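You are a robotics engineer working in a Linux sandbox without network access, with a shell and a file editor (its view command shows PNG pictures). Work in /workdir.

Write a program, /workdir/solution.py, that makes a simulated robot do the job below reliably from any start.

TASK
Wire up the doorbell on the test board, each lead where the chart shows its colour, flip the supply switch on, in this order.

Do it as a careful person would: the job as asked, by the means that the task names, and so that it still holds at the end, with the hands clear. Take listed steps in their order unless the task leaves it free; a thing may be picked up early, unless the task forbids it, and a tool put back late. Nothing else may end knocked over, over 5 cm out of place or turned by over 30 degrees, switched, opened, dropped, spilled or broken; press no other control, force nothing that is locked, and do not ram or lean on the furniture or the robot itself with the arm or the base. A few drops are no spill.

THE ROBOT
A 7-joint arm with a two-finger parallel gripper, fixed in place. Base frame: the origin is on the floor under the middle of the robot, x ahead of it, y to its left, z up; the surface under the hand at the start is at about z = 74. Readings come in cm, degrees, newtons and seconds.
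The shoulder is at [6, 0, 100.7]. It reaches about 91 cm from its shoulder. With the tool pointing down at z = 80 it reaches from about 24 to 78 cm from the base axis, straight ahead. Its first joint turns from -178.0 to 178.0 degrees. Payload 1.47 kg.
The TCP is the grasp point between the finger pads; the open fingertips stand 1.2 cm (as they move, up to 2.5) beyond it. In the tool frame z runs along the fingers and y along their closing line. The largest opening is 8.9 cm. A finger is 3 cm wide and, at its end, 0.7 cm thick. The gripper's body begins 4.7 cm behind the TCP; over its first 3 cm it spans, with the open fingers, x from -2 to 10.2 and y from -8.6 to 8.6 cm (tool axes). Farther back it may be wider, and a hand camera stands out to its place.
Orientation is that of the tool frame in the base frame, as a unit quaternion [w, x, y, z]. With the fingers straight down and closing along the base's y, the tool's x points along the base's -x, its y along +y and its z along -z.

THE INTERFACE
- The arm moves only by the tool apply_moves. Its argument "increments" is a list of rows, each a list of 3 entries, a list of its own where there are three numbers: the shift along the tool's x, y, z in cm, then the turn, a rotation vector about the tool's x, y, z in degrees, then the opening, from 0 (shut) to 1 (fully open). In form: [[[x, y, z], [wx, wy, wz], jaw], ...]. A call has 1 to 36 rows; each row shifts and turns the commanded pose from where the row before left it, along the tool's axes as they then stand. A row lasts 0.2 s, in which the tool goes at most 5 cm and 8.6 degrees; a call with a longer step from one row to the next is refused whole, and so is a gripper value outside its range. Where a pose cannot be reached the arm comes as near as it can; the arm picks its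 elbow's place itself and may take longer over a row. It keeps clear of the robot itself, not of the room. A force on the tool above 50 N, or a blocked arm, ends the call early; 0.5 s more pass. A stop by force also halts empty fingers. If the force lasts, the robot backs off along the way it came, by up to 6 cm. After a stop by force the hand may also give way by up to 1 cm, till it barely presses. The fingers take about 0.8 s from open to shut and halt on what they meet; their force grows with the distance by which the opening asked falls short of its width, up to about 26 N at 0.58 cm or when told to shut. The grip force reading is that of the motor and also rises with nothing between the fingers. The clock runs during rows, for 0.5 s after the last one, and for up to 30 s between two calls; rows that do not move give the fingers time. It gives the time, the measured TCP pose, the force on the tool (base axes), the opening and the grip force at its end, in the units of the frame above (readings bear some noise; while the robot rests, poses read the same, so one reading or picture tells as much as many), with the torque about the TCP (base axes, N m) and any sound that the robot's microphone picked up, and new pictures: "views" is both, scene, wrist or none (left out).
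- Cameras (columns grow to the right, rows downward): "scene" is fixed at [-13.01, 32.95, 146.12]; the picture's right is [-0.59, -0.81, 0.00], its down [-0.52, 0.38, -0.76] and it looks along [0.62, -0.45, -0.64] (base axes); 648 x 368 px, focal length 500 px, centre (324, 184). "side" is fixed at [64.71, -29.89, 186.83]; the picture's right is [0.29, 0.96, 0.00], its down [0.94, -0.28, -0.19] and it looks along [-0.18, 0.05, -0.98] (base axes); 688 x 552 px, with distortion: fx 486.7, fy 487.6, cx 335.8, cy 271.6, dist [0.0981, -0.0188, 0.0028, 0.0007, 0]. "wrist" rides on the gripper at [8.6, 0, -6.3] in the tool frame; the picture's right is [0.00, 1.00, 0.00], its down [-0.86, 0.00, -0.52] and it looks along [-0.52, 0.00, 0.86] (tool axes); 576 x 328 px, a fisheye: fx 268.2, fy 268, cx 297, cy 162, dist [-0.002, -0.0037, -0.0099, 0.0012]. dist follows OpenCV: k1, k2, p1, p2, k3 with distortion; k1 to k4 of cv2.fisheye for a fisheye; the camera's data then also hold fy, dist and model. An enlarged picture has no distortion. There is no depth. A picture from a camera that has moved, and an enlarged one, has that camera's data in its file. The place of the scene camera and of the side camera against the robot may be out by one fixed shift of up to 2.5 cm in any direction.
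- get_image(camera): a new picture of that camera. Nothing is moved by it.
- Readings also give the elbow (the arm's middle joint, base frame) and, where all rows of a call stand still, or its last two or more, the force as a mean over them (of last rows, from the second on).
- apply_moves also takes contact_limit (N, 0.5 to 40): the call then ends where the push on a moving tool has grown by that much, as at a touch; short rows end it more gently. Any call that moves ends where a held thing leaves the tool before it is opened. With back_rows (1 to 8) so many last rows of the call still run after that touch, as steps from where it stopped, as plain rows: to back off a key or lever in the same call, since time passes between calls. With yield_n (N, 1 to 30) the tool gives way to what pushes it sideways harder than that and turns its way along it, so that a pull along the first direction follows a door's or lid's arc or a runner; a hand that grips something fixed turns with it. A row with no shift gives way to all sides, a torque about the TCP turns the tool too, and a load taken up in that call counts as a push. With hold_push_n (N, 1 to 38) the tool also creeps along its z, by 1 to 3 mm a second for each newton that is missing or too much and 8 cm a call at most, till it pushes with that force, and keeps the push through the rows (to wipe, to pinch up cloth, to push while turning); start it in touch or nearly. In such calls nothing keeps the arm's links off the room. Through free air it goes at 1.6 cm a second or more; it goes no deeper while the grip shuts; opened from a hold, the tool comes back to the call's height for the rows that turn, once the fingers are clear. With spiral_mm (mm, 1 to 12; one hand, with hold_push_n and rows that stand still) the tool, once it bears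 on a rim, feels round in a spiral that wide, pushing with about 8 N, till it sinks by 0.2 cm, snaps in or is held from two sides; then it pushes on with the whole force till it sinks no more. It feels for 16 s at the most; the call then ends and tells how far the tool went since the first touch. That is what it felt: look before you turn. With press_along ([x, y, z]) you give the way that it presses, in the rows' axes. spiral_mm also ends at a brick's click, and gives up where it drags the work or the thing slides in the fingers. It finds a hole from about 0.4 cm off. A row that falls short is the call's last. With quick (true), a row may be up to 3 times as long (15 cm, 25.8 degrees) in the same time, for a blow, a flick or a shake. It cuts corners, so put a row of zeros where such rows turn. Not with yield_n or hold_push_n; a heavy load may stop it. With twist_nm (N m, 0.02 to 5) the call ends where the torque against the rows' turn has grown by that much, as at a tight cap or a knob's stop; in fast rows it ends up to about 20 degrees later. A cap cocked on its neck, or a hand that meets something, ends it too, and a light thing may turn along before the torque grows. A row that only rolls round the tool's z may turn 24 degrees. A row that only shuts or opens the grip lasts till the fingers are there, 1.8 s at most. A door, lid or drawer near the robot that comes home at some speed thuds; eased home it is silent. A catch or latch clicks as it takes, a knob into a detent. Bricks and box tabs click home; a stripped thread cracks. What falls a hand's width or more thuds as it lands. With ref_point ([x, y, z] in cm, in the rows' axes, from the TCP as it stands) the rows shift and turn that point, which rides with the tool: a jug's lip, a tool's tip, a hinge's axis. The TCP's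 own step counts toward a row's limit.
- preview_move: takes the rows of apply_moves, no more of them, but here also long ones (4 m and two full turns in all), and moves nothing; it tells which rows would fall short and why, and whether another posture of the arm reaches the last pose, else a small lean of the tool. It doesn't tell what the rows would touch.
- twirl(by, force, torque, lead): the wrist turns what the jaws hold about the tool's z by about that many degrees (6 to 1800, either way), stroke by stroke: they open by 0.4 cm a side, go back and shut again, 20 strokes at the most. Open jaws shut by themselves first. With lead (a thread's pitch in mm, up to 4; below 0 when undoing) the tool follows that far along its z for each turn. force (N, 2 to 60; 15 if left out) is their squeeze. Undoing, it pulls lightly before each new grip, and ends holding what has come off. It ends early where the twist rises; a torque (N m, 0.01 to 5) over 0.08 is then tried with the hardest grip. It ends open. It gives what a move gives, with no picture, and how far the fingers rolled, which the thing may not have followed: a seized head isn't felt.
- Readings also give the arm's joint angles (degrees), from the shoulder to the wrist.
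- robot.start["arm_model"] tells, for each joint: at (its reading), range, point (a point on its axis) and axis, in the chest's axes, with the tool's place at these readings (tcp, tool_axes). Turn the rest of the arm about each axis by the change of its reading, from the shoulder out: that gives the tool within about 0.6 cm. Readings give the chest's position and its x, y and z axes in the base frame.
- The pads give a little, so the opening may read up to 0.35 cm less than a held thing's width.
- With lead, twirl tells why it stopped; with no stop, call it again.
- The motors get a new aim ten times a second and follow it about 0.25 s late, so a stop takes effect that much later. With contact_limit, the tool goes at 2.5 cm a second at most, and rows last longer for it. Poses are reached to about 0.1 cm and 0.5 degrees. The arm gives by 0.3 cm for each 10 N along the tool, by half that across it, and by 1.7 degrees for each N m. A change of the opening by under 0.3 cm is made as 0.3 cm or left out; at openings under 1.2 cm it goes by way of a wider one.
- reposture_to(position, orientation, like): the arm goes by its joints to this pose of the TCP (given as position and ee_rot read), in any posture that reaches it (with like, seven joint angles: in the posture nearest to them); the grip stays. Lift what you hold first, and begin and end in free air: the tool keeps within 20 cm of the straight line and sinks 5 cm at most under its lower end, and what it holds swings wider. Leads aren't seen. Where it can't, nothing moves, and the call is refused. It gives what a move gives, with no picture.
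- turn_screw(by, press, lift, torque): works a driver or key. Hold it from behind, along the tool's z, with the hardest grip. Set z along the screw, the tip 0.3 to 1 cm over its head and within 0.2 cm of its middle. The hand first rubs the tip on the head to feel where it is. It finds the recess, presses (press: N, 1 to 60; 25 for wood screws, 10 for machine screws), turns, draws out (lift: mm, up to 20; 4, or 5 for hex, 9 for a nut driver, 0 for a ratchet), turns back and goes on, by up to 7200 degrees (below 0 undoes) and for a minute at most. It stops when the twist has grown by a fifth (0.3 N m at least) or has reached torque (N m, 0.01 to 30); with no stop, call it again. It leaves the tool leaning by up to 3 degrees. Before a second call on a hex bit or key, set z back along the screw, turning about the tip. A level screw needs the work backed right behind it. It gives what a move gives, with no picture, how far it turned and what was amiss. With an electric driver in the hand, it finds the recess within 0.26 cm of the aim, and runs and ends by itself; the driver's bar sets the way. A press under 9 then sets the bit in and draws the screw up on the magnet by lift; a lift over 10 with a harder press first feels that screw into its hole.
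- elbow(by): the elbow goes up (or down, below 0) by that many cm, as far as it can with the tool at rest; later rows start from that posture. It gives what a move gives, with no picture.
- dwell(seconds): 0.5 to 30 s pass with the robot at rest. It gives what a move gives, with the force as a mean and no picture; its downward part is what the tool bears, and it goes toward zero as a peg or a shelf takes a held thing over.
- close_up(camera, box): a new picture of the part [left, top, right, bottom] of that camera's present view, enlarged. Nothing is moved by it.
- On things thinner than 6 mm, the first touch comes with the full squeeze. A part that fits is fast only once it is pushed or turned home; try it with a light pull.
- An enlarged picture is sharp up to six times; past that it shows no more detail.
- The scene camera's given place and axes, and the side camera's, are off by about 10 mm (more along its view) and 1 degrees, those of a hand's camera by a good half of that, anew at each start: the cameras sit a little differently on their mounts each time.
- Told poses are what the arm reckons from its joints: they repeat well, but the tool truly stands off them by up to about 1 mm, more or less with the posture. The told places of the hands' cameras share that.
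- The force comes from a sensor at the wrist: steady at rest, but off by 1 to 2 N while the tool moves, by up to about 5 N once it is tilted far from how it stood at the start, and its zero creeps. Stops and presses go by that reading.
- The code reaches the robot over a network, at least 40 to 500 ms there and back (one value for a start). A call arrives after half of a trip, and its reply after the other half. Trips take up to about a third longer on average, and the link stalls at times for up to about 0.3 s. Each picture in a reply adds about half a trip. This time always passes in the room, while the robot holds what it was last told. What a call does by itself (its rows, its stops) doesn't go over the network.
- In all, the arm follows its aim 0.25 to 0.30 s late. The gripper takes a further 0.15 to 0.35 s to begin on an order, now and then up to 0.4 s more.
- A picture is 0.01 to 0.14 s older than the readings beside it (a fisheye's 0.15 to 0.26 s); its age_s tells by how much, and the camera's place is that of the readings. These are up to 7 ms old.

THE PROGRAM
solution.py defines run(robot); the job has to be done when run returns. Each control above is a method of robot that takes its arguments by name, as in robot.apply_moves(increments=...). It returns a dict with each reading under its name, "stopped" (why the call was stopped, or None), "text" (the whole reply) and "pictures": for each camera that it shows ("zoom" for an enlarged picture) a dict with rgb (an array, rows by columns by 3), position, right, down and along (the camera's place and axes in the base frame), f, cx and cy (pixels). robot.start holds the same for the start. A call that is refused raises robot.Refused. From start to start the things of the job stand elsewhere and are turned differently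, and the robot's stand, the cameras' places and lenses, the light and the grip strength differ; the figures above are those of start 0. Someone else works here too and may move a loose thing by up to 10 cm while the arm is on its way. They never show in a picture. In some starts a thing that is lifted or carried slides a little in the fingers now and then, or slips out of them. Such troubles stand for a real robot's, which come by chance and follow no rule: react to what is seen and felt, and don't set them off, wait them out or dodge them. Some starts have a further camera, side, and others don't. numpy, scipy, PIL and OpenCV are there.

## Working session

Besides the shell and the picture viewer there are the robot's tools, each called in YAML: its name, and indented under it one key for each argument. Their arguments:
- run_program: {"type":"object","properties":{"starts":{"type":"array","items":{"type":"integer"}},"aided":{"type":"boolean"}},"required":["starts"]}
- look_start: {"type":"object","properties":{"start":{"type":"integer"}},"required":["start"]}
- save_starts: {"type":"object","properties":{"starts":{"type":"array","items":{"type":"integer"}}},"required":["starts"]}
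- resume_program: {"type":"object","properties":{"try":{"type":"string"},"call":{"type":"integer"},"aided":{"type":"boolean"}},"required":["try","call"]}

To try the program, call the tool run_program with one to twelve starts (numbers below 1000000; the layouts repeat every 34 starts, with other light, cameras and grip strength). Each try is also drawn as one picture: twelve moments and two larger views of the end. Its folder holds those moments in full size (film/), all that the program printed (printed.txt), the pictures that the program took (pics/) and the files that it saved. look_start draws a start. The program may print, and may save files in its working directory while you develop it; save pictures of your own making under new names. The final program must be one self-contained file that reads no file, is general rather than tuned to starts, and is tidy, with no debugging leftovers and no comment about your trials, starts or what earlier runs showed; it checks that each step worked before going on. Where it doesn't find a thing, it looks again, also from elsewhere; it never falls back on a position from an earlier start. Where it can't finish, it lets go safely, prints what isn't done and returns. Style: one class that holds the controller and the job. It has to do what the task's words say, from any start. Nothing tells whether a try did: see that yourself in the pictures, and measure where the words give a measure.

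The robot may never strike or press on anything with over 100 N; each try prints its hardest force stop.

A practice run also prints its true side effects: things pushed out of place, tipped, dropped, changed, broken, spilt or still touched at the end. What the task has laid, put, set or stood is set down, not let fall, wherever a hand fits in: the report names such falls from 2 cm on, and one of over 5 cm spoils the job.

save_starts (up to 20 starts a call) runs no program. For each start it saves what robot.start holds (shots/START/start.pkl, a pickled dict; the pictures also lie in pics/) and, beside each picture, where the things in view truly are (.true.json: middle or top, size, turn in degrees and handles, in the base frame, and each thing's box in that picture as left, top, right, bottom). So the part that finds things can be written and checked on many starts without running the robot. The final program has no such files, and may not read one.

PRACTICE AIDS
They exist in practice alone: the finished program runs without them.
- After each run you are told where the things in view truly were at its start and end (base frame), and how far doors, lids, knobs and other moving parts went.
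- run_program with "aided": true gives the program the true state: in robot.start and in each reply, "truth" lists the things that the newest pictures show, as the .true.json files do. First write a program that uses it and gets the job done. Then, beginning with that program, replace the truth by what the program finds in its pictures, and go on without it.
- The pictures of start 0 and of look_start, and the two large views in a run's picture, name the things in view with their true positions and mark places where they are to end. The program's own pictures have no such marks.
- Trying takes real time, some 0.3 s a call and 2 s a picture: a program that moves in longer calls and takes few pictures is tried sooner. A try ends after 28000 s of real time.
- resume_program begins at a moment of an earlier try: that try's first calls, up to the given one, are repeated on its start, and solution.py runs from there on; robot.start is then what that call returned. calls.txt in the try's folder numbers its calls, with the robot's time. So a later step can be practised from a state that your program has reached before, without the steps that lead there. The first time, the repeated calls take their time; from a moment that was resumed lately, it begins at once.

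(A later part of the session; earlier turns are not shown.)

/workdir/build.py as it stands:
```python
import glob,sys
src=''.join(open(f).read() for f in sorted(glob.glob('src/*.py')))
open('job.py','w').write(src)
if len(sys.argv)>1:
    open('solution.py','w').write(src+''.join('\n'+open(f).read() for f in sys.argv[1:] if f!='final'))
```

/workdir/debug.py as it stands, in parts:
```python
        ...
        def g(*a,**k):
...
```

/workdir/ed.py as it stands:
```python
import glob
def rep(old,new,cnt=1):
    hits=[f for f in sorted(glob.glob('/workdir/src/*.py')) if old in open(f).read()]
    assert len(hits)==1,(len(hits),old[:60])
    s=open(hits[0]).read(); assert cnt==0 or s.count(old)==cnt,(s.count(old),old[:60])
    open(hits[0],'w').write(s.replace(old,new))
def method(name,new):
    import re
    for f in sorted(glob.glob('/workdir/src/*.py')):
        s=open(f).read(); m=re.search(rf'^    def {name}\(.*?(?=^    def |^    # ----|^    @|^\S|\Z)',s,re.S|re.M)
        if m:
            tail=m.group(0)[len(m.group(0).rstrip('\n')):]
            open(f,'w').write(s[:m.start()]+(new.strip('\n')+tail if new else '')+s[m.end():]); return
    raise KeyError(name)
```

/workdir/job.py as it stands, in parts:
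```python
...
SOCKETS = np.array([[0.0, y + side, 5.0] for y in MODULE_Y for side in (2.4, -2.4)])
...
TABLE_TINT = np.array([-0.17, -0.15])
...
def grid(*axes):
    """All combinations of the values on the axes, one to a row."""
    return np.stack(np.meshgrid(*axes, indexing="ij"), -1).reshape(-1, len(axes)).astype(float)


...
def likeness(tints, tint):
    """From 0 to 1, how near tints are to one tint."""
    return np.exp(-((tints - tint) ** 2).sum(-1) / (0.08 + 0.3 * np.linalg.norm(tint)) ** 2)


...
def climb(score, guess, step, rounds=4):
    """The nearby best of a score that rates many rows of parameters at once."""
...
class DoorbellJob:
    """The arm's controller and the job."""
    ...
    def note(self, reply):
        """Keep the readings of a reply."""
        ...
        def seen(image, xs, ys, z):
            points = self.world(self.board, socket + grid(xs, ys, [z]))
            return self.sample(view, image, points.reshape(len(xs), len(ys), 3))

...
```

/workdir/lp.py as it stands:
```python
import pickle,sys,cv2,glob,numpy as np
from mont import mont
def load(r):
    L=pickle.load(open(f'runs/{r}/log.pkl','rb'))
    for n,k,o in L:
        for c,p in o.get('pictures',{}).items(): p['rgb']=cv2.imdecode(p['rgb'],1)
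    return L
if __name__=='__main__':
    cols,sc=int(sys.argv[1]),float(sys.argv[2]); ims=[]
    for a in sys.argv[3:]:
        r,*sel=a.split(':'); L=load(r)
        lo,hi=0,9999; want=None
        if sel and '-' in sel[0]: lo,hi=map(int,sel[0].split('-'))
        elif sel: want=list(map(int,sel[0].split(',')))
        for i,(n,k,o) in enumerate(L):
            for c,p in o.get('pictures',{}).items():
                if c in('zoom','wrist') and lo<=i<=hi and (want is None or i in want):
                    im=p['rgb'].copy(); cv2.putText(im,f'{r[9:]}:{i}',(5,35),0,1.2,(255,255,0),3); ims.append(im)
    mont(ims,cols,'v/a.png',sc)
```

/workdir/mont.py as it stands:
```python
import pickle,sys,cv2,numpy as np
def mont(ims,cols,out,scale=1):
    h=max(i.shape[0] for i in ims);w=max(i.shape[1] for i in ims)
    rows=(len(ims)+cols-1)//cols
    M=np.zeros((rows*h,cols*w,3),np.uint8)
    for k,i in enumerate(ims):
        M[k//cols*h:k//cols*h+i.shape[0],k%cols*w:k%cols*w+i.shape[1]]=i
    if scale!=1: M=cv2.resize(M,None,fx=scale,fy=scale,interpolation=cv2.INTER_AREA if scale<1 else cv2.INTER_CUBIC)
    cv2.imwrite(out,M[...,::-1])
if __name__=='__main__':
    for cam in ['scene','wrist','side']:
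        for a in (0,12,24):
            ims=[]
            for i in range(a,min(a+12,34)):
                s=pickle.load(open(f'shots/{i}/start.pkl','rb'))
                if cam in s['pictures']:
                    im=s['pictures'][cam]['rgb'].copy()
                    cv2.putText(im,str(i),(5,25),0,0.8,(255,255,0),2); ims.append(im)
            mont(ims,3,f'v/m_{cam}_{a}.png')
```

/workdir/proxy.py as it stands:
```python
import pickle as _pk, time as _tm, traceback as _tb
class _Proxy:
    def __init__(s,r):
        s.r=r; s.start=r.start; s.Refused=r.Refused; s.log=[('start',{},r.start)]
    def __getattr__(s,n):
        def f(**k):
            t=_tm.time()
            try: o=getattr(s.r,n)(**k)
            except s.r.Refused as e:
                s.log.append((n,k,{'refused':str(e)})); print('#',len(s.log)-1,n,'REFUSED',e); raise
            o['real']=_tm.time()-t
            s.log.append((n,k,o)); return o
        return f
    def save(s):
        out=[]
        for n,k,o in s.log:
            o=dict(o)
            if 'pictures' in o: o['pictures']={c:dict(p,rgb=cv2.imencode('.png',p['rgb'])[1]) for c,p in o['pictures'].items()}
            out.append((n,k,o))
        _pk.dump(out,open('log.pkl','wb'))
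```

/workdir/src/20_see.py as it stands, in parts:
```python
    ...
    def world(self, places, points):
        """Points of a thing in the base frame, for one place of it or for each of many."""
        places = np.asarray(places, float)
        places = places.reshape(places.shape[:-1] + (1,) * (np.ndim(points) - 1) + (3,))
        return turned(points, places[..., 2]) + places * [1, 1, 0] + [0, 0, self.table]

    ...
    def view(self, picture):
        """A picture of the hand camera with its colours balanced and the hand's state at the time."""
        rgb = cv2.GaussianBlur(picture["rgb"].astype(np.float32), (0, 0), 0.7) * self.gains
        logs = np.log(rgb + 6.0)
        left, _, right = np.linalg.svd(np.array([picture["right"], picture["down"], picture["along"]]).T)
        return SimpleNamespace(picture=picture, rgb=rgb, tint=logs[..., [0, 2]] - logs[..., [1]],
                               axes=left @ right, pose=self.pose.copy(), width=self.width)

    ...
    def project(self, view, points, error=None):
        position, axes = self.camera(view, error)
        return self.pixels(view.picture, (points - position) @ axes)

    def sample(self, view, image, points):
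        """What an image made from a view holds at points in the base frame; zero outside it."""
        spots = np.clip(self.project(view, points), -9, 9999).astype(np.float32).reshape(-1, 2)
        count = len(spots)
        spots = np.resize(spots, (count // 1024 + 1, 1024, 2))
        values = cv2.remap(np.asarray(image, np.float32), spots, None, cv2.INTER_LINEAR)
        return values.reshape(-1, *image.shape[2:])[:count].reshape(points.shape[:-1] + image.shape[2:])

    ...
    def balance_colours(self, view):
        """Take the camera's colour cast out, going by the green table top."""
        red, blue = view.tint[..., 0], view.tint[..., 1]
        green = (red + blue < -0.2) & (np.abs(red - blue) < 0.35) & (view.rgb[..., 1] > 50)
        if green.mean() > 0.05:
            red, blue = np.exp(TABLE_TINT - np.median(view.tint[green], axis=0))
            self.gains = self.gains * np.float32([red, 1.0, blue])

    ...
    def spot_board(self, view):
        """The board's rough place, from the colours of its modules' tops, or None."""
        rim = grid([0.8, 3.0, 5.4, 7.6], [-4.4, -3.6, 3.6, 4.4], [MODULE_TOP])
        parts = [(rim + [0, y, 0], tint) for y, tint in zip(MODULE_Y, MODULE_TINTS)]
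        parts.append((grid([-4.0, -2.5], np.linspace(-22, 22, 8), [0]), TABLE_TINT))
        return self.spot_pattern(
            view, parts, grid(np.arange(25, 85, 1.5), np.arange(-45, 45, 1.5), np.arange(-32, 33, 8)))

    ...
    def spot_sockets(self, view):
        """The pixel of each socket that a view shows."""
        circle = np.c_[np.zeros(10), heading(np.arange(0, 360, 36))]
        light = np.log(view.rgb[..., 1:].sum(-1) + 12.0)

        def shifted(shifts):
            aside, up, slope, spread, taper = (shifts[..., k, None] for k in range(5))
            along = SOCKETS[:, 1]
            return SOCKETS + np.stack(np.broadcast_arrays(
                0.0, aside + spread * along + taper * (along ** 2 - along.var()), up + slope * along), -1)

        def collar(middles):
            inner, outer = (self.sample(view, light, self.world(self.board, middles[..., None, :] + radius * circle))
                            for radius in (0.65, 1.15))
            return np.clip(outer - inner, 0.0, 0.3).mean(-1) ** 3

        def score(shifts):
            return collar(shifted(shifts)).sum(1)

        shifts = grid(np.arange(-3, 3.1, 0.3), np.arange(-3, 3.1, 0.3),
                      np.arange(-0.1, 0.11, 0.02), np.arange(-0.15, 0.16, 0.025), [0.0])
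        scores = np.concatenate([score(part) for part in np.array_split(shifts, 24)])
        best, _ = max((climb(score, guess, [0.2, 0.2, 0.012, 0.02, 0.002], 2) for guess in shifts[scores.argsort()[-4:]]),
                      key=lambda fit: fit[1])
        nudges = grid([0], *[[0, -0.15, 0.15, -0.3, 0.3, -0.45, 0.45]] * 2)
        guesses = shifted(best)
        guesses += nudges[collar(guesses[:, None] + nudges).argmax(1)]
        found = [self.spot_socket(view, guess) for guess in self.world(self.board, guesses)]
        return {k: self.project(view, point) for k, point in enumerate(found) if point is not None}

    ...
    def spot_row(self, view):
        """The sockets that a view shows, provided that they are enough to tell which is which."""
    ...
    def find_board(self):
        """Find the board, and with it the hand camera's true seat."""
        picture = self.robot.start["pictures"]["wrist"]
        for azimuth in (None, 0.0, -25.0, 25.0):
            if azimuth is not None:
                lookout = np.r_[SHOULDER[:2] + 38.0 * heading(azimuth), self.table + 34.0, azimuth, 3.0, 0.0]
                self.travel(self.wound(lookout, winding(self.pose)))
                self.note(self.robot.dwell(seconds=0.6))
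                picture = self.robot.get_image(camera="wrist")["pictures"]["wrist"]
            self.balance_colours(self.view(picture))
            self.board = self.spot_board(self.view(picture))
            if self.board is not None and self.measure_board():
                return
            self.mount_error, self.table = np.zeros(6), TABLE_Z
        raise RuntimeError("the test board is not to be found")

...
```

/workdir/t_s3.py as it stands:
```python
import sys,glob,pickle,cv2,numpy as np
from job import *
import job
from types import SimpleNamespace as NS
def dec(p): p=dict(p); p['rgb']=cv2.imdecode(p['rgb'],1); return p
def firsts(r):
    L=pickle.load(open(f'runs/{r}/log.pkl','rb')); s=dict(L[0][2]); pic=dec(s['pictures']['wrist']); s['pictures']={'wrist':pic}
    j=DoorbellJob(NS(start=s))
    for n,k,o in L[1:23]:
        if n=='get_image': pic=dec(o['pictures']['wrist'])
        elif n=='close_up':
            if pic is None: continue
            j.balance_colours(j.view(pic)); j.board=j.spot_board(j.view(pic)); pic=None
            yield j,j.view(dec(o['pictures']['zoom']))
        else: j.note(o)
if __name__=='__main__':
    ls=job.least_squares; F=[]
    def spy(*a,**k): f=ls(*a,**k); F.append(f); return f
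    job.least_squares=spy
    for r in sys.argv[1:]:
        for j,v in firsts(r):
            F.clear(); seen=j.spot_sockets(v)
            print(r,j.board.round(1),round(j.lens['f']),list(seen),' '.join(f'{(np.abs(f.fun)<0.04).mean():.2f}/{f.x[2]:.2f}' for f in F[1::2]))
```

```bash
cd /workdir && python3 - <<'E'
from ed import *
rep('''        shifts = grid(np.arange(-3, 3.1, 0.3), np.arange(-3, 3.1, 0.3),
                      np.arange(-0.1, 0.11, 0.02), np.arange(-0.15, 0.16, 0.025), [0.0])
''','''        shifts = grid(np.arange(-3.6, 3.7, 0.4), np.arange(-4.0, 4.1, 0.4),
                      np.arange(-0.21, 0.22, 0.03), np.arange(-0.15, 0.16, 0.03), [0.0])
''')
rep('''        best, _ = max((climb(score, guess, [0.2, 0.2, 0.012, 0.02, 0.002], 2) for guess in shifts[scores.argsort()[-4:]]),
                      key=lambda fit: fit[1])
''','''        fits = [climb(score, guess, [0.2, 0.2, 0.015, 0.02, 0.002], 2) for guess in shifts[scores.argsort()[-4:]]]
''')
rep('guesses = shifted(best)','guesses = shifted(max(fits, key=lambda fit: fit[1])[0])')
E
python3 build.py; cat > t_s4.py <<'E'
from t_s3 import *
import time
rng=np.random.default_rng(int(sys.argv[1])); out=[]; t=time.time()
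R=[f.split('/')[1] for f in sorted(glob.glob('runs/0*/states.pkl')) if f.split('/')[1][:3] in('014','015','017','023','024','026','034')]
for r in R[int(sys.argv[1])%2::2]:
    L=pickle.load(open(f'runs/{r}/log.pkl','rb')); st=pickle.load(open(f'runs/{r}/states.pkl','rb'))[-1][2]
    e=rng.normal(size=6)*[.45,.45,.9,.5,.5,.5]
    def pert(p):
        p=dec(p); A=np.array([p['right'],p['down'],p['along']]).T; p['position']=p['position']+A@e[:3]
        p['right'],p['down'],p['along']=(A@Rotation.from_rotvec(e[3:],degrees=True).as_matrix()).T; return p
    s=dict(L[0][2]); pic=pert(s['pictures']['wrist']); s['pictures']={'wrist':pic}; j=DoorbellJob(NS(start=s))
    for n,k,o in L[1:23]:
        if n=='get_image': pic=pert(o['pictures']['wrist'])
        elif n=='close_up': break
        else: j.note(o)
    j.balance_colours(j.view(pic)); j.board=j.spot_board(j.view(pic))
    if j.board is None: print(r,'no board',e.round(1)); continue
    b0=j.board.copy(); v=j.view(pert(o['pictures']['zoom'])); seen=j.spot_row(v)
    err=0
    if seen and st['board'] is not None:
        j.board,j.table,j.mount_error=st['board'],st['table'],st['mount_error']; v=j.view(dec(o['pictures']['zoom']))
        err=np.abs(j.project(v,j.world(j.board,SOCKETS[list(seen)]))-list(seen.values())).max()
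    out.append((len(seen),err))
    if not seen or err>3: print(r,len(seen),err,b0.round(1),e.round(1),st['mount_error'].round(1))
out=np.array(out); print(collections.Counter(out[:,0].tolist()),out[:,1].max(),(time.time()-t)/len(out))
E
(python3 t_s4.py 0 & python3 t_s4.py 1; wait); python3 t_s3.py 034_start242370
```

```text
015_start52 0 0 [ 61.1  -4.1 -12.9] [ 0.   0.1 -0.9 -0.6  0.1 -0.2] [ 0.3 -0.3  0.1 -0.1 -0.8 -0.2]
Counter({8.0: 38, 7.0: 3, 0.0: 1}) 0.422119760871027 1.1387728452682495
026_start632581 0 0 [ 51.6 -21.8 -29. ] [ 0.4 -0.2  0.1 -0.6 -0.2  0.7] [-0.2  0.2 -0.4  0.1  0.4 -0.7]
Counter({8.0: 40, 7.0: 1, 0.0: 1}) 0.49343071483309586 1.1424271435964675
034_start242370 [63.3 -5.4 -0.5] 268 [0, 1, 2, 3, 4, 5, 6, 7] 0.98/0.97 0.98/0.97 0.98/0.97 0.96/0.97 0.98/0.97 0.98/0.96 0.98/0.96 0.98/0.95
034_start242370 [63.2 -5.4 -6.4] 268 [1, 2, 3, 4] 0.65/0.87 0.98/0.98 0.98/0.99 0.96/0.97 0.84/0.95 0.78/0.92 0.71/0.87 0.71/0.84
034_start242370 [63.9 -5.8  0.4] 268 [0, 1, 2, 3, 4, 5, 6, 7] 0.94/0.97 0.96/0.97 0.98/0.98 0.98/0.98 0.98/0.98 0.98/0.98 0.98/0.99 0.98/0.99
034_start242370 [63.9 -6.4 -4.6] 268 [0, 4, 5] 0.98/0.99 0.59/0.82 0.41/0.88 0.37/0.84 0.96/0.98 0.98/0.96 0.65/0.93 0.65/0.91
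```

save_starts:
  starts: [757837,876074,208980,859507,819696,310349,62164,761129,813993,454359,162489,143949,370096,746655,312557,31414,681762,733898,176325,552718]

```text
shots/757837: start.pkl, pics/000_scene.true.json, pics/000_wrist.true.json, pics/000_side.true.json
shots/876074: start.pkl, pics/000_scene.true.json, pics/000_wrist.true.json, pics/000_side.true.json
shots/208980: start.pkl, pics/000_scene.true.json, pics/000_wrist.true.json, pics/000_side.true.json
shots/859507: start.pkl, pics/000_scene.true.json, pics/000_wrist.true.json, pics/000_side.true.json
shots/819696: start.pkl, pics/000_scene.true.json, pics/000_wrist.true.json, pics/000_side.true.json
shots/310349: start.pkl, pics/000_scene.true.json, pics/000_wrist.true.json, pics/000_side.true.json
shots/62164: start.pkl, pics/000_scene.true.json, pics/000_wrist.true.json, pics/000_side.true.json
shots/761129: start.pkl, pics/000_scene.true.json, pics/000_wrist.true.json, pics/000_side.true.json
shots/813993: start.pkl, pics/000_scene.true.json, pics/000_wrist.true.json, pics/000_side.true.json
shots/454359: start.pkl, pics/000_scene.true.json, pics/000_wrist.true.json, pics/000_side.true.json
shots/162489: start.pkl, pics/000_scene.true.json, pics/000_wrist.true.json, pics/000_side.true.json
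shots/143949: start.pkl, pics/000_scene.true.json, pics/000_wrist.true.json, pics/000_side.true.json
shots/370096: start.pkl, pics/000_scene.true.json, pics/000_wrist.true.json, pics/000_side.true.json
shots/746655: start.pkl, pics/000_scene.true.json, pics/000_wrist.true.json, pics/000_side.true.json
shots/312557: start.pkl, pics/000_scene.true.json, pics/000_wrist.true.json, pics/000_side.true.json
shots/31414: start.pkl, pics/000_scene.true.json, pics/000_wrist.true.json, pics/000_side.true.json
shots/681762: start.pkl, pics/000_scene.true.json, pics/000_wrist.true.json, pics/000_side.true.json
shots/733898: start.pkl, pics/000_scene.true.json, pics/000_wrist.true.json, pics/000_side.true.json
shots/176325: start.pkl, pics/000_scene.true.json, pics/000_wrist.true.json, pics/000_side.true.json
shots/552718: start.pkl, pics/000_scene.true.json, pics/000_wrist.true.json, pics/000_side.true.json
```

```bash
cd /workdir && cat > t_b2.py <<'E'
import glob,pickle,json,sys,numpy as np
from job import *
from types import SimpleNamespace as NS
E=[];ims=[]
for d in sorted(glob.glob('shots/*'))[int(sys.argv[1])::2]:
    s=pickle.load(open(d+'/start.pkl','rb')); j=DoorbellJob(NS(start=s)); p=s['pictures']['wrist']
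    j.balance_colours(j.view(p)); v=j.view(p); b=j.spot_board(v)
    sw=None
    for f in glob.glob(d+'/pics/*.true.json'):
        T=json.load(open(f)); T=T if isinstance(T,list) else T.get('things',T)
        for t in T:
            if 'switch' in t['name']: sw=t['middle']
    if sw is None: continue
    e=None if b is None else b-[sw[0]-4.25,sw[1]-6.7,0]
    if e is None or abs(e[2])>8 or np.abs(e[:2]).max()>2.5: print(d,e if e is None else e.round(1))
    if e is not None: E.append(e)
E=np.array(E); print(len(E),E.mean(0).round(2),E.std(0).round(2))
E
(python3 t_b2.py 0 & python3 t_b2.py 1; wait); python3 lp.py 2 1.0 015_start52:0 026_start632581:0
```

```text
Traceback (most recent call last):
  File "/workdir/t_b2.py", line 12, in <module>
    if 'switch' in t['name']: sw=t['middle']
                                 ~^^^^^^^^^^
KeyError: 'middle'
Traceback (most recent call last):
  File "/workdir/t_b2.py", line 12, in <module>
    if 'switch' in t['name']: sw=t['middle']
                                 ~^^^^^^^^^^
KeyError: 'middle'
```

View /workdir/v/a.png

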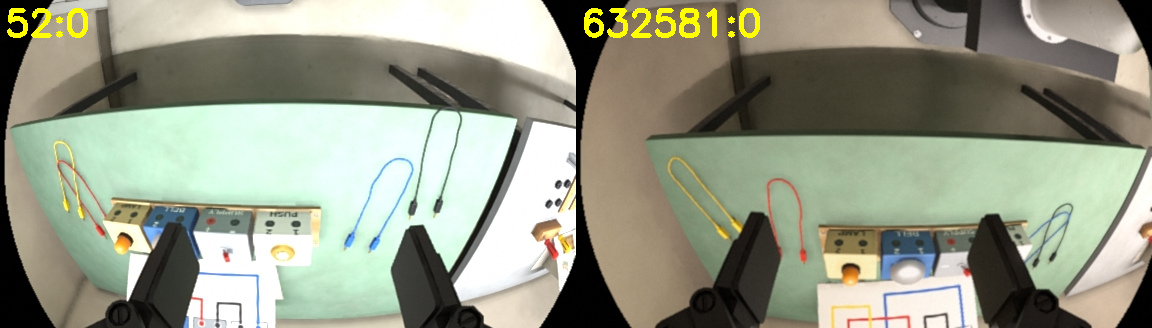

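```bash
cd /workdir && python3 - <<'E'
from ed import *
rep('for azimuth in (None, 0.0, -25.0, 25.0):','for azimuth in (None, 0.0, -14.0, 14.0, -28.0, 28.0):')
import json; T=json.load(open('shots/757837/pics/000_wrist.true.json')); print(str(T)[-500:])
import random; random.seed(5); X=random.sample(range(1000,999999),100); [print(X[i:i+20]) for i in range(0,100,20)]
E
python3 build.py; ls shots | wc -l; df -h /workdir | tail -1
```

```text
': [57.4, -65.4, 74.6], 'size': [1.3, 1.3, 6.0], 'yaw': -61.0, 'tilt': 90, 'foot_top_z': [74.0, 75.3], 'box': [68, 121, 87, 145]}, {'name': 'supply switch', 'centre': [56.8, -9.3, 84.0], 'moves': 'turns', 'axis': [1.0, 0.0, 0.0], 'pivot': [56.8, -10.3, 82.0], 'now': -26.0, 'shut_open': [-26.0, 26.0], 'box': [355, 140, 371, 154]}, {'name': 'wiring chart', 'centre': [82.4, -21.5, 87.3], 'size': [42.0, 19.3, 26.5], 'yaw': -83.0, 'tilt': 0, 'foot_top_z': [74.0, 100.5], 'box': [153, 184, 423, 351]}]}
[654159, 268853, 778820, 376951, 834820, 724985, 989230, 883388, 776839, 684704, 968127, 556787, 31414, 882168, 489240, 814651, 990181, 262150, 681499, 55372]
[945662, 165470, 119705, 390853, 492854, 911631, 259550, 400253, 571174, 107927, 602820, 262442, 14751, 767701, 228257, 428977, 294058, 191920, 961857, 910596]
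[803921, 409354, 168357, 799936, 836869, 76425, 146508, 648942, 648445, 467444, 133853, 139664, 2861, 914734, 6571, 220630, 812171, 226948, 174913, 915785]
[175571, 304358, 329887, 209550, 566416, 919677, 711756, 657125, 215726, 191493, 987684, 725190, 207442, 938156, 402838, 314302, 23618, 379735, 436061, 175017]
[982249, 153779, 277626, 69303, 348974, 316997, 858106, 633406, 615613, 4547, 625929, 711865, 743052, 355310, 70229, 326014, 373612, 859278, 321931, 505097]
54
/dev/vda        252G  8.7G   73G  11% /
```

save_starts:
  starts: [654159,268853,778820,376951,834820,724985,989230,883388,776839,684704,968127,556787,31415,882168,489240,814651,990181,262150,681499,55372]

```text
shots/654159: start.pkl, pics/000_scene.true.json, pics/000_wrist.true.json, pics/000_side.true.json
shots/268853: start.pkl, pics/000_scene.true.json, pics/000_wrist.true.json, pics/000_side.true.json
shots/778820: start.pkl, pics/000_scene.true.json, pics/000_wrist.true.json, pics/000_side.true.json
shots/376951: start.pkl, pics/000_scene.true.json, pics/000_wrist.true.json, pics/000_side.true.json
shots/834820: start.pkl, pics/000_scene.true.json, pics/000_wrist.true.json, pics/000_side.true.json
shots/724985: start.pkl, pics/000_scene.true.json, pics/000_wrist.true.json, pics/000_side.true.json
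shots/989230: start.pkl, pics/000_scene.true.json, pics/000_wrist.true.json, pics/000_side.true.json
shots/883388: start.pkl, pics/000_scene.true.json, pics/000_wrist.true.json, pics/000_side.true.json
shots/776839: start.pkl, pics/000_scene.true.json, pics/000_wrist.true.json, pics/000_side.true.json
shots/684704: start.pkl, pics/000_scene.true.json, pics/000_wrist.true.json, pics/000_side.true.json
shots/968127: start.pkl, pics/000_scene.true.json, pics/000_wrist.true.json, pics/000_side.true.json
shots/556787: start.pkl, pics/000_scene.true.json, pics/000_wrist.true.json, pics/000_side.true.json
shots/31415: start.pkl, pics/000_scene.true.json, pics/000_wrist.true.json, pics/000_side.true.json
shots/882168: start.pkl, pics/000_scene.true.json, pics/000_wrist.true.json, pics/000_side.true.json
shots/489240: start.pkl, pics/000_scene.true.json, pics/000_wrist.true.json, pics/000_side.true.json
shots/814651: start.pkl, pics/000_scene.true.json, pics/000_wrist.true.json, pics/000_side.true.json
shots/990181: start.pkl, pics/000_scene.true.json, pics/000_wrist.true.json, pics/000_side.true.json
shots/262150: start.pkl, pics/000_scene.true.json, pics/000_wrist.true.json, pics/000_side.true.json
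shots/681499: start.pkl, pics/000_scene.true.json, pics/000_wrist.true.json, pics/000_side.true.json
shots/55372: start.pkl, pics/000_scene.true.json, pics/000_wrist.true.json, pics/000_side.true.json
```

save_starts:
  starts: [945662,165470,119705,390853,492854,911631,259550,400253,571174,107927,602820,262442,14751,767701,228257,428977,294058,191920,961857,910596]

```text
shots/945662: start.pkl, pics/000_scene.true.json, pics/000_wrist.true.json, pics/000_side.true.json
shots/165470: start.pkl, pics/000_scene.true.json, pics/000_wrist.true.json, pics/000_side.true.json
shots/119705: start.pkl, pics/000_scene.true.json, pics/000_wrist.true.json, pics/000_side.true.json
shots/390853: start.pkl, pics/000_scene.true.json, pics/000_wrist.true.json, pics/000_side.true.json
shots/492854: start.pkl, pics/000_scene.true.json, pics/000_wrist.true.json, pics/000_side.true.json
shots/911631: start.pkl, pics/000_scene.true.json, pics/000_wrist.true.json, pics/000_side.true.json
shots/259550: start.pkl, pics/000_scene.true.json, pics/000_wrist.true.json, pics/000_side.true.json
shots/400253: start.pkl, pics/000_scene.true.json, pics/000_wrist.true.json, pics/000_side.true.json
shots/571174: start.pkl, pics/000_scene.true.json, pics/000_wrist.true.json, pics/000_side.true.json
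shots/107927: start.pkl, pics/000_scene.true.json, pics/000_wrist.true.json, pics/000_side.true.json
shots/602820: start.pkl, pics/000_scene.true.json, pics/000_wrist.true.json, pics/000_side.true.json
shots/262442: start.pkl, pics/000_scene.true.json, pics/000_wrist.true.json, pics/000_side.true.json
shots/14751: start.pkl, pics/000_scene.true.json, pics/000_wrist.true.json, pics/000_side.true.json
shots/767701: start.pkl, pics/000_scene.true.json, pics/000_wrist.true.json, pics/000_side.true.json
shots/228257: start.pkl, pics/000_scene.true.json, pics/000_wrist.true.json, pics/000_side.true.json
shots/428977: start.pkl, pics/000_scene.true.json, pics/000_wrist.true.json, pics/000_side.true.json
shots/294058: start.pkl, pics/000_scene.true.json, pics/000_wrist.true.json, pics/000_side.true.json
shots/191920: start.pkl, pics/000_scene.true.json, pics/000_wrist.true.json, pics/000_side.true.json
shots/961857: start.pkl, pics/000_scene.true.json, pics/000_wrist.true.json, pics/000_side.true.json
shots/910596: start.pkl, pics/000_scene.true.json, pics/000_wrist.true.json, pics/000_side.true.json
```

save_starts:
  starts: [803921,409354,168357,799936,836869,76425,146508,648942,648445,467444,133853,139664,2861,914734,6571,220630,812171,226948,174913,915785]

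```text
shots/803921: start.pkl, pics/000_scene.true.json, pics/000_wrist.true.json, pics/000_side.true.json
shots/409354: start.pkl, pics/000_scene.true.json, pics/000_wrist.true.json, pics/000_side.true.json
shots/168357: start.pkl, pics/000_scene.true.json, pics/000_wrist.true.json, pics/000_side.true.json
shots/799936: start.pkl, pics/000_scene.true.json, pics/000_wrist.true.json, pics/000_side.true.json
shots/836869: start.pkl, pics/000_scene.true.json, pics/000_wrist.true.json, pics/000_side.true.json
shots/76425: start.pkl, pics/000_scene.true.json, pics/000_wrist.true.json, pics/000_side.true.json
shots/146508: start.pkl, pics/000_scene.true.json, pics/000_wrist.true.json, pics/000_side.true.json
shots/648942: start.pkl, pics/000_scene.true.json, pics/000_wrist.true.json, pics/000_side.true.json
shots/648445: start.pkl, pics/000_scene.true.json, pics/000_wrist.true.json, pics/000_side.true.json
shots/467444: start.pkl, pics/000_scene.true.json, pics/000_wrist.true.json, pics/000_side.true.json
shots/133853: start.pkl, pics/000_scene.true.json, pics/000_wrist.true.json, pics/000_side.true.json
shots/139664: start.pkl, pics/000_scene.true.json, pics/000_wrist.true.json, pics/000_side.true.json
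shots/2861: start.pkl, pics/000_scene.true.json, pics/000_wrist.true.json, pics/000_side.true.json
shots/914734: start.pkl, pics/000_scene.true.json, pics/000_wrist.true.json, pics/000_side.true.json
shots/6571: start.pkl, pics/000_scene.true.json, pics/000_wrist.true.json, pics/000_side.true.json
shots/220630: start.pkl, pics/000_scene.true.json, pics/000_wrist.true.json, pics/000_side.true.json
shots/812171: start.pkl, pics/000_scene.true.json, pics/000_wrist.true.json, pics/000_side.true.json
shots/226948: start.pkl, pics/000_scene.true.json, pics/000_wrist.true.json, pics/000_side.true.json
shots/174913: start.pkl, pics/000_scene.true.json, pics/000_wrist.true.json, pics/000_side.true.json
shots/915785: start.pkl, pics/000_scene.true.json, pics/000_wrist.true.json, pics/000_side.true.json
```

save_starts:
  starts: [175571,304358,329887,209550,566416,919677,711756,657125,215726,191493,987684,725190,207442,938156,402838,314302,23618,379735,436061,175017]

```text
shots/175571: start.pkl, pics/000_scene.true.json, pics/000_wrist.true.json, pics/000_side.true.json
shots/304358: start.pkl, pics/000_scene.true.json, pics/000_wrist.true.json, pics/000_side.true.json
shots/329887: start.pkl, pics/000_scene.true.json, pics/000_wrist.true.json, pics/000_side.true.json
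shots/209550: start.pkl, pics/000_scene.true.json, pics/000_wrist.true.json, pics/000_side.true.json
shots/566416: start.pkl, pics/000_scene.true.json, pics/000_wrist.true.json, pics/000_side.true.json
shots/919677: start.pkl, pics/000_scene.true.json, pics/000_wrist.true.json, pics/000_side.true.json
shots/711756: start.pkl, pics/000_scene.true.json, pics/000_wrist.true.json, pics/000_side.true.json
shots/657125: start.pkl, pics/000_scene.true.json, pics/000_wrist.true.json, pics/000_side.true.json
shots/215726: start.pkl, pics/000_scene.true.json, pics/000_wrist.true.json, pics/000_side.true.json
shots/191493: start.pkl, pics/000_scene.true.json, pics/000_wrist.true.json, pics/000_side.true.json
shots/987684: start.pkl, pics/000_scene.true.json, pics/000_wrist.true.json, pics/000_side.true.json
shots/725190: start.pkl, pics/000_scene.true.json, pics/000_wrist.true.json, pics/000_side.true.json
shots/207442: start.pkl, pics/000_scene.true.json, pics/000_wrist.true.json, pics/000_side.true.json
shots/938156: start.pkl, pics/000_scene.true.json, pics/000_wrist.true.json, pics/000_side.true.json
shots/402838: start.pkl, pics/000_scene.true.json, pics/000_wrist.true.json, pics/000_side.true.json
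shots/314302: start.pkl, pics/000_scene.true.json, pics/000_wrist.true.json, pics/000_side.true.json
shots/23618: start.pkl, pics/000_scene.true.json, pics/000_wrist.true.json, pics/000_side.true.json
shots/379735: start.pkl, pics/000_scene.true.json, pics/000_wrist.true.json, pics/000_side.true.json
shots/436061: start.pkl, pics/000_scene.true.json, pics/000_wrist.true.json, pics/000_side.true.json
shots/175017: start.pkl, pics/000_scene.true.json, pics/000_wrist.true.json, pics/000_side.true.json
```

save_starts:
  starts: [982249,153779,277626,69303,348974,316997,858106,633406,615613,4547,625929,711865,743052,355310,70229,326014,373612,859278,321931,505097]

```text
shots/982249: start.pkl, pics/000_scene.true.json, pics/000_wrist.true.json, pics/000_side.true.json
shots/153779: start.pkl, pics/000_scene.true.json, pics/000_wrist.true.json, pics/000_side.true.json
shots/277626: start.pkl, pics/000_scene.true.json, pics/000_wrist.true.json, pics/000_side.true.json
shots/69303: start.pkl, pics/000_scene.true.json, pics/000_wrist.true.json, pics/000_side.true.json
shots/348974: start.pkl, pics/000_scene.true.json, pics/000_wrist.true.json, pics/000_side.true.json
shots/316997: start.pkl, pics/000_scene.true.json, pics/000_wrist.true.json, pics/000_side.true.json
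shots/858106: start.pkl, pics/000_scene.true.json, pics/000_wrist.true.json, pics/000_side.true.json
shots/633406: start.pkl, pics/000_scene.true.json, pics/000_wrist.true.json, pics/000_side.true.json
shots/615613: start.pkl, pics/000_scene.true.json, pics/000_wrist.true.json, pics/000_side.true.json
shots/4547: start.pkl, pics/000_scene.true.json, pics/000_wrist.true.json, pics/000_side.true.json
shots/625929: start.pkl, pics/000_scene.true.json, pics/000_wrist.true.json, pics/000_side.true.json
shots/711865: start.pkl, pics/000_scene.true.json, pics/000_wrist.true.json, pics/000_side.true.json
shots/743052: start.pkl, pics/000_scene.true.json, pics/000_wrist.true.json, pics/000_side.true.json
shots/355310: start.pkl, pics/000_scene.true.json, pics/000_wrist.true.json, pics/000_side.true.json
shots/70229: start.pkl, pics/000_scene.true.json, pics/000_wrist.true.json, pics/000_side.true.json
shots/326014: start.pkl, pics/000_scene.true.json, pics/000_wrist.true.json, pics/000_side.true.json
shots/373612: start.pkl, pics/000_scene.true.json, pics/000_wrist.true.json, pics/000_side.true.json
shots/859278: start.pkl, pics/000_scene.true.json, pics/000_wrist.true.json, pics/000_side.true.json
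shots/321931: start.pkl, pics/000_scene.true.json, pics/000_wrist.true.json, pics/000_side.true.json
shots/505097: start.pkl, pics/000_scene.true.json, pics/000_wrist.true.json, pics/000_side.true.json
```

```bash
cd /workdir && sed -i "s/t\['middle'\]/t['centre']/" t_b2.py && (python3 t_b2.py 0 & python3 t_b2.py 1; wait); cat > t_cam.py <<'E'
import glob,pickle,numpy as np,cv2
from job import *
from types import SimpleNamespace as NS
def feats(s):
    j=DoorbellJob(NS(start=s)); p=s['pictures']['wrist']; j.balance_colours(j.view(p)); v=j.view(p)
    t=cv2.erode(np.uint8(likeness(v.tint,TABLE_TINT)>0.6),np.ones((7,7)))>0; g=p['rgb'][...,1].astype(np.float32)
    lvl=np.median(g[t]); noise=np.std((g-cv2.GaussianBlur(g,(0,0),1.5))[t])/lvl
    gr=lambda x:np.hypot(cv2.Sobel(x,cv2.CV_32F,1,0,ksize=1),cv2.Sobel(x,cv2.CV_32F,0,1,ksize=1))
    m=np.zeros_like(t); m[230:,100:480]=1
    sharp=np.percentile(gr(g)[m],99.3)/np.percentile(gr(cv2.GaussianBlur(g,(0,0),2))[m],99.3)
    return [lvl,100*noise,sharp,*np.log(j.gains[[0,2]]),p['f']]
A={d[6:]:feats(pickle.load(open(d+'/start.pkl','rb'))) for d in glob.glob('shots/*') if int(d[6:])>100}
B={}
for f in glob.glob('runs/0*/log.pkl'):
    if f[5:8] in('014','015','017','023','024','026','034'):
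        s=dict(pickle.load(open(f,'rb'))[0][2]); p=dict(s['pictures']['wrist']); p['rgb']=cv2.imdecode(p['rgb'],1); s['pictures']={'wrist':p}; B[f]=feats(s)
K=np.array(list(A)); a=np.array(list(A.values())); b=np.array(list(B.values()))
for i,n in enumerate('level noise sharp gr gb f'.split()):
    o=a[:,i].argsort(); print(n,f'tried {b[:,i].min():.2f}..{b[:,i].max():.2f}',[(int(K[k]),round(float(a[k,i]),2)) for k in [*o[:3],*o[-3:]]])
E
python3 t_cam.py
```

```text
shots/615613 [-1.1  0.5 -9.1]
shots/657125 [ -2.6   1.6 -12.1]
77 [-0.36 -0.   -0.98] [0.68 0.7  1.96]
77 [-0.39  0.04 -0.62] [0.67 0.71 1.06]
level tried 116.00..244.00 [(23618, 108.0), (31414, 118.0), (858106, 121.0), (859507, 206.0), (615613, 208.0), (6571, 211.0)]
noise tried 0.98..3.17 [(657125, 1.1), (945662, 1.19), (259550, 1.43), (989230, 2.95), (914734, 3.0), (370096, 3.02)]
sharp tried 1.76..3.43 [(348974, 1.77), (428977, 1.87), (409354, 1.87), (767701, 3.37), (961857, 3.44), (107927, 3.49)]
gr tried -0.13..0.08 [(23618, -0.13), (883388, -0.11), (657125, -0.08), (329887, 0.05), (915785, 0.05), (968127, 0.05)]
gb tried -0.03..0.12 [(259550, -0.03), (329887, -0.02), (139664, -0.01), (803921, 0.12), (168357, 0.13), (883388, 0.15)]
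f tried 268.20..268.20 [(945662, 268.2), (836869, 268.2), (776839, 268.2), (961857, 268.2), (259550, 268.2), (883388, 268.2)]
```

```bash
cd /workdir && python3 build.py proxy.py debug.py
```

```text
(no output)
```

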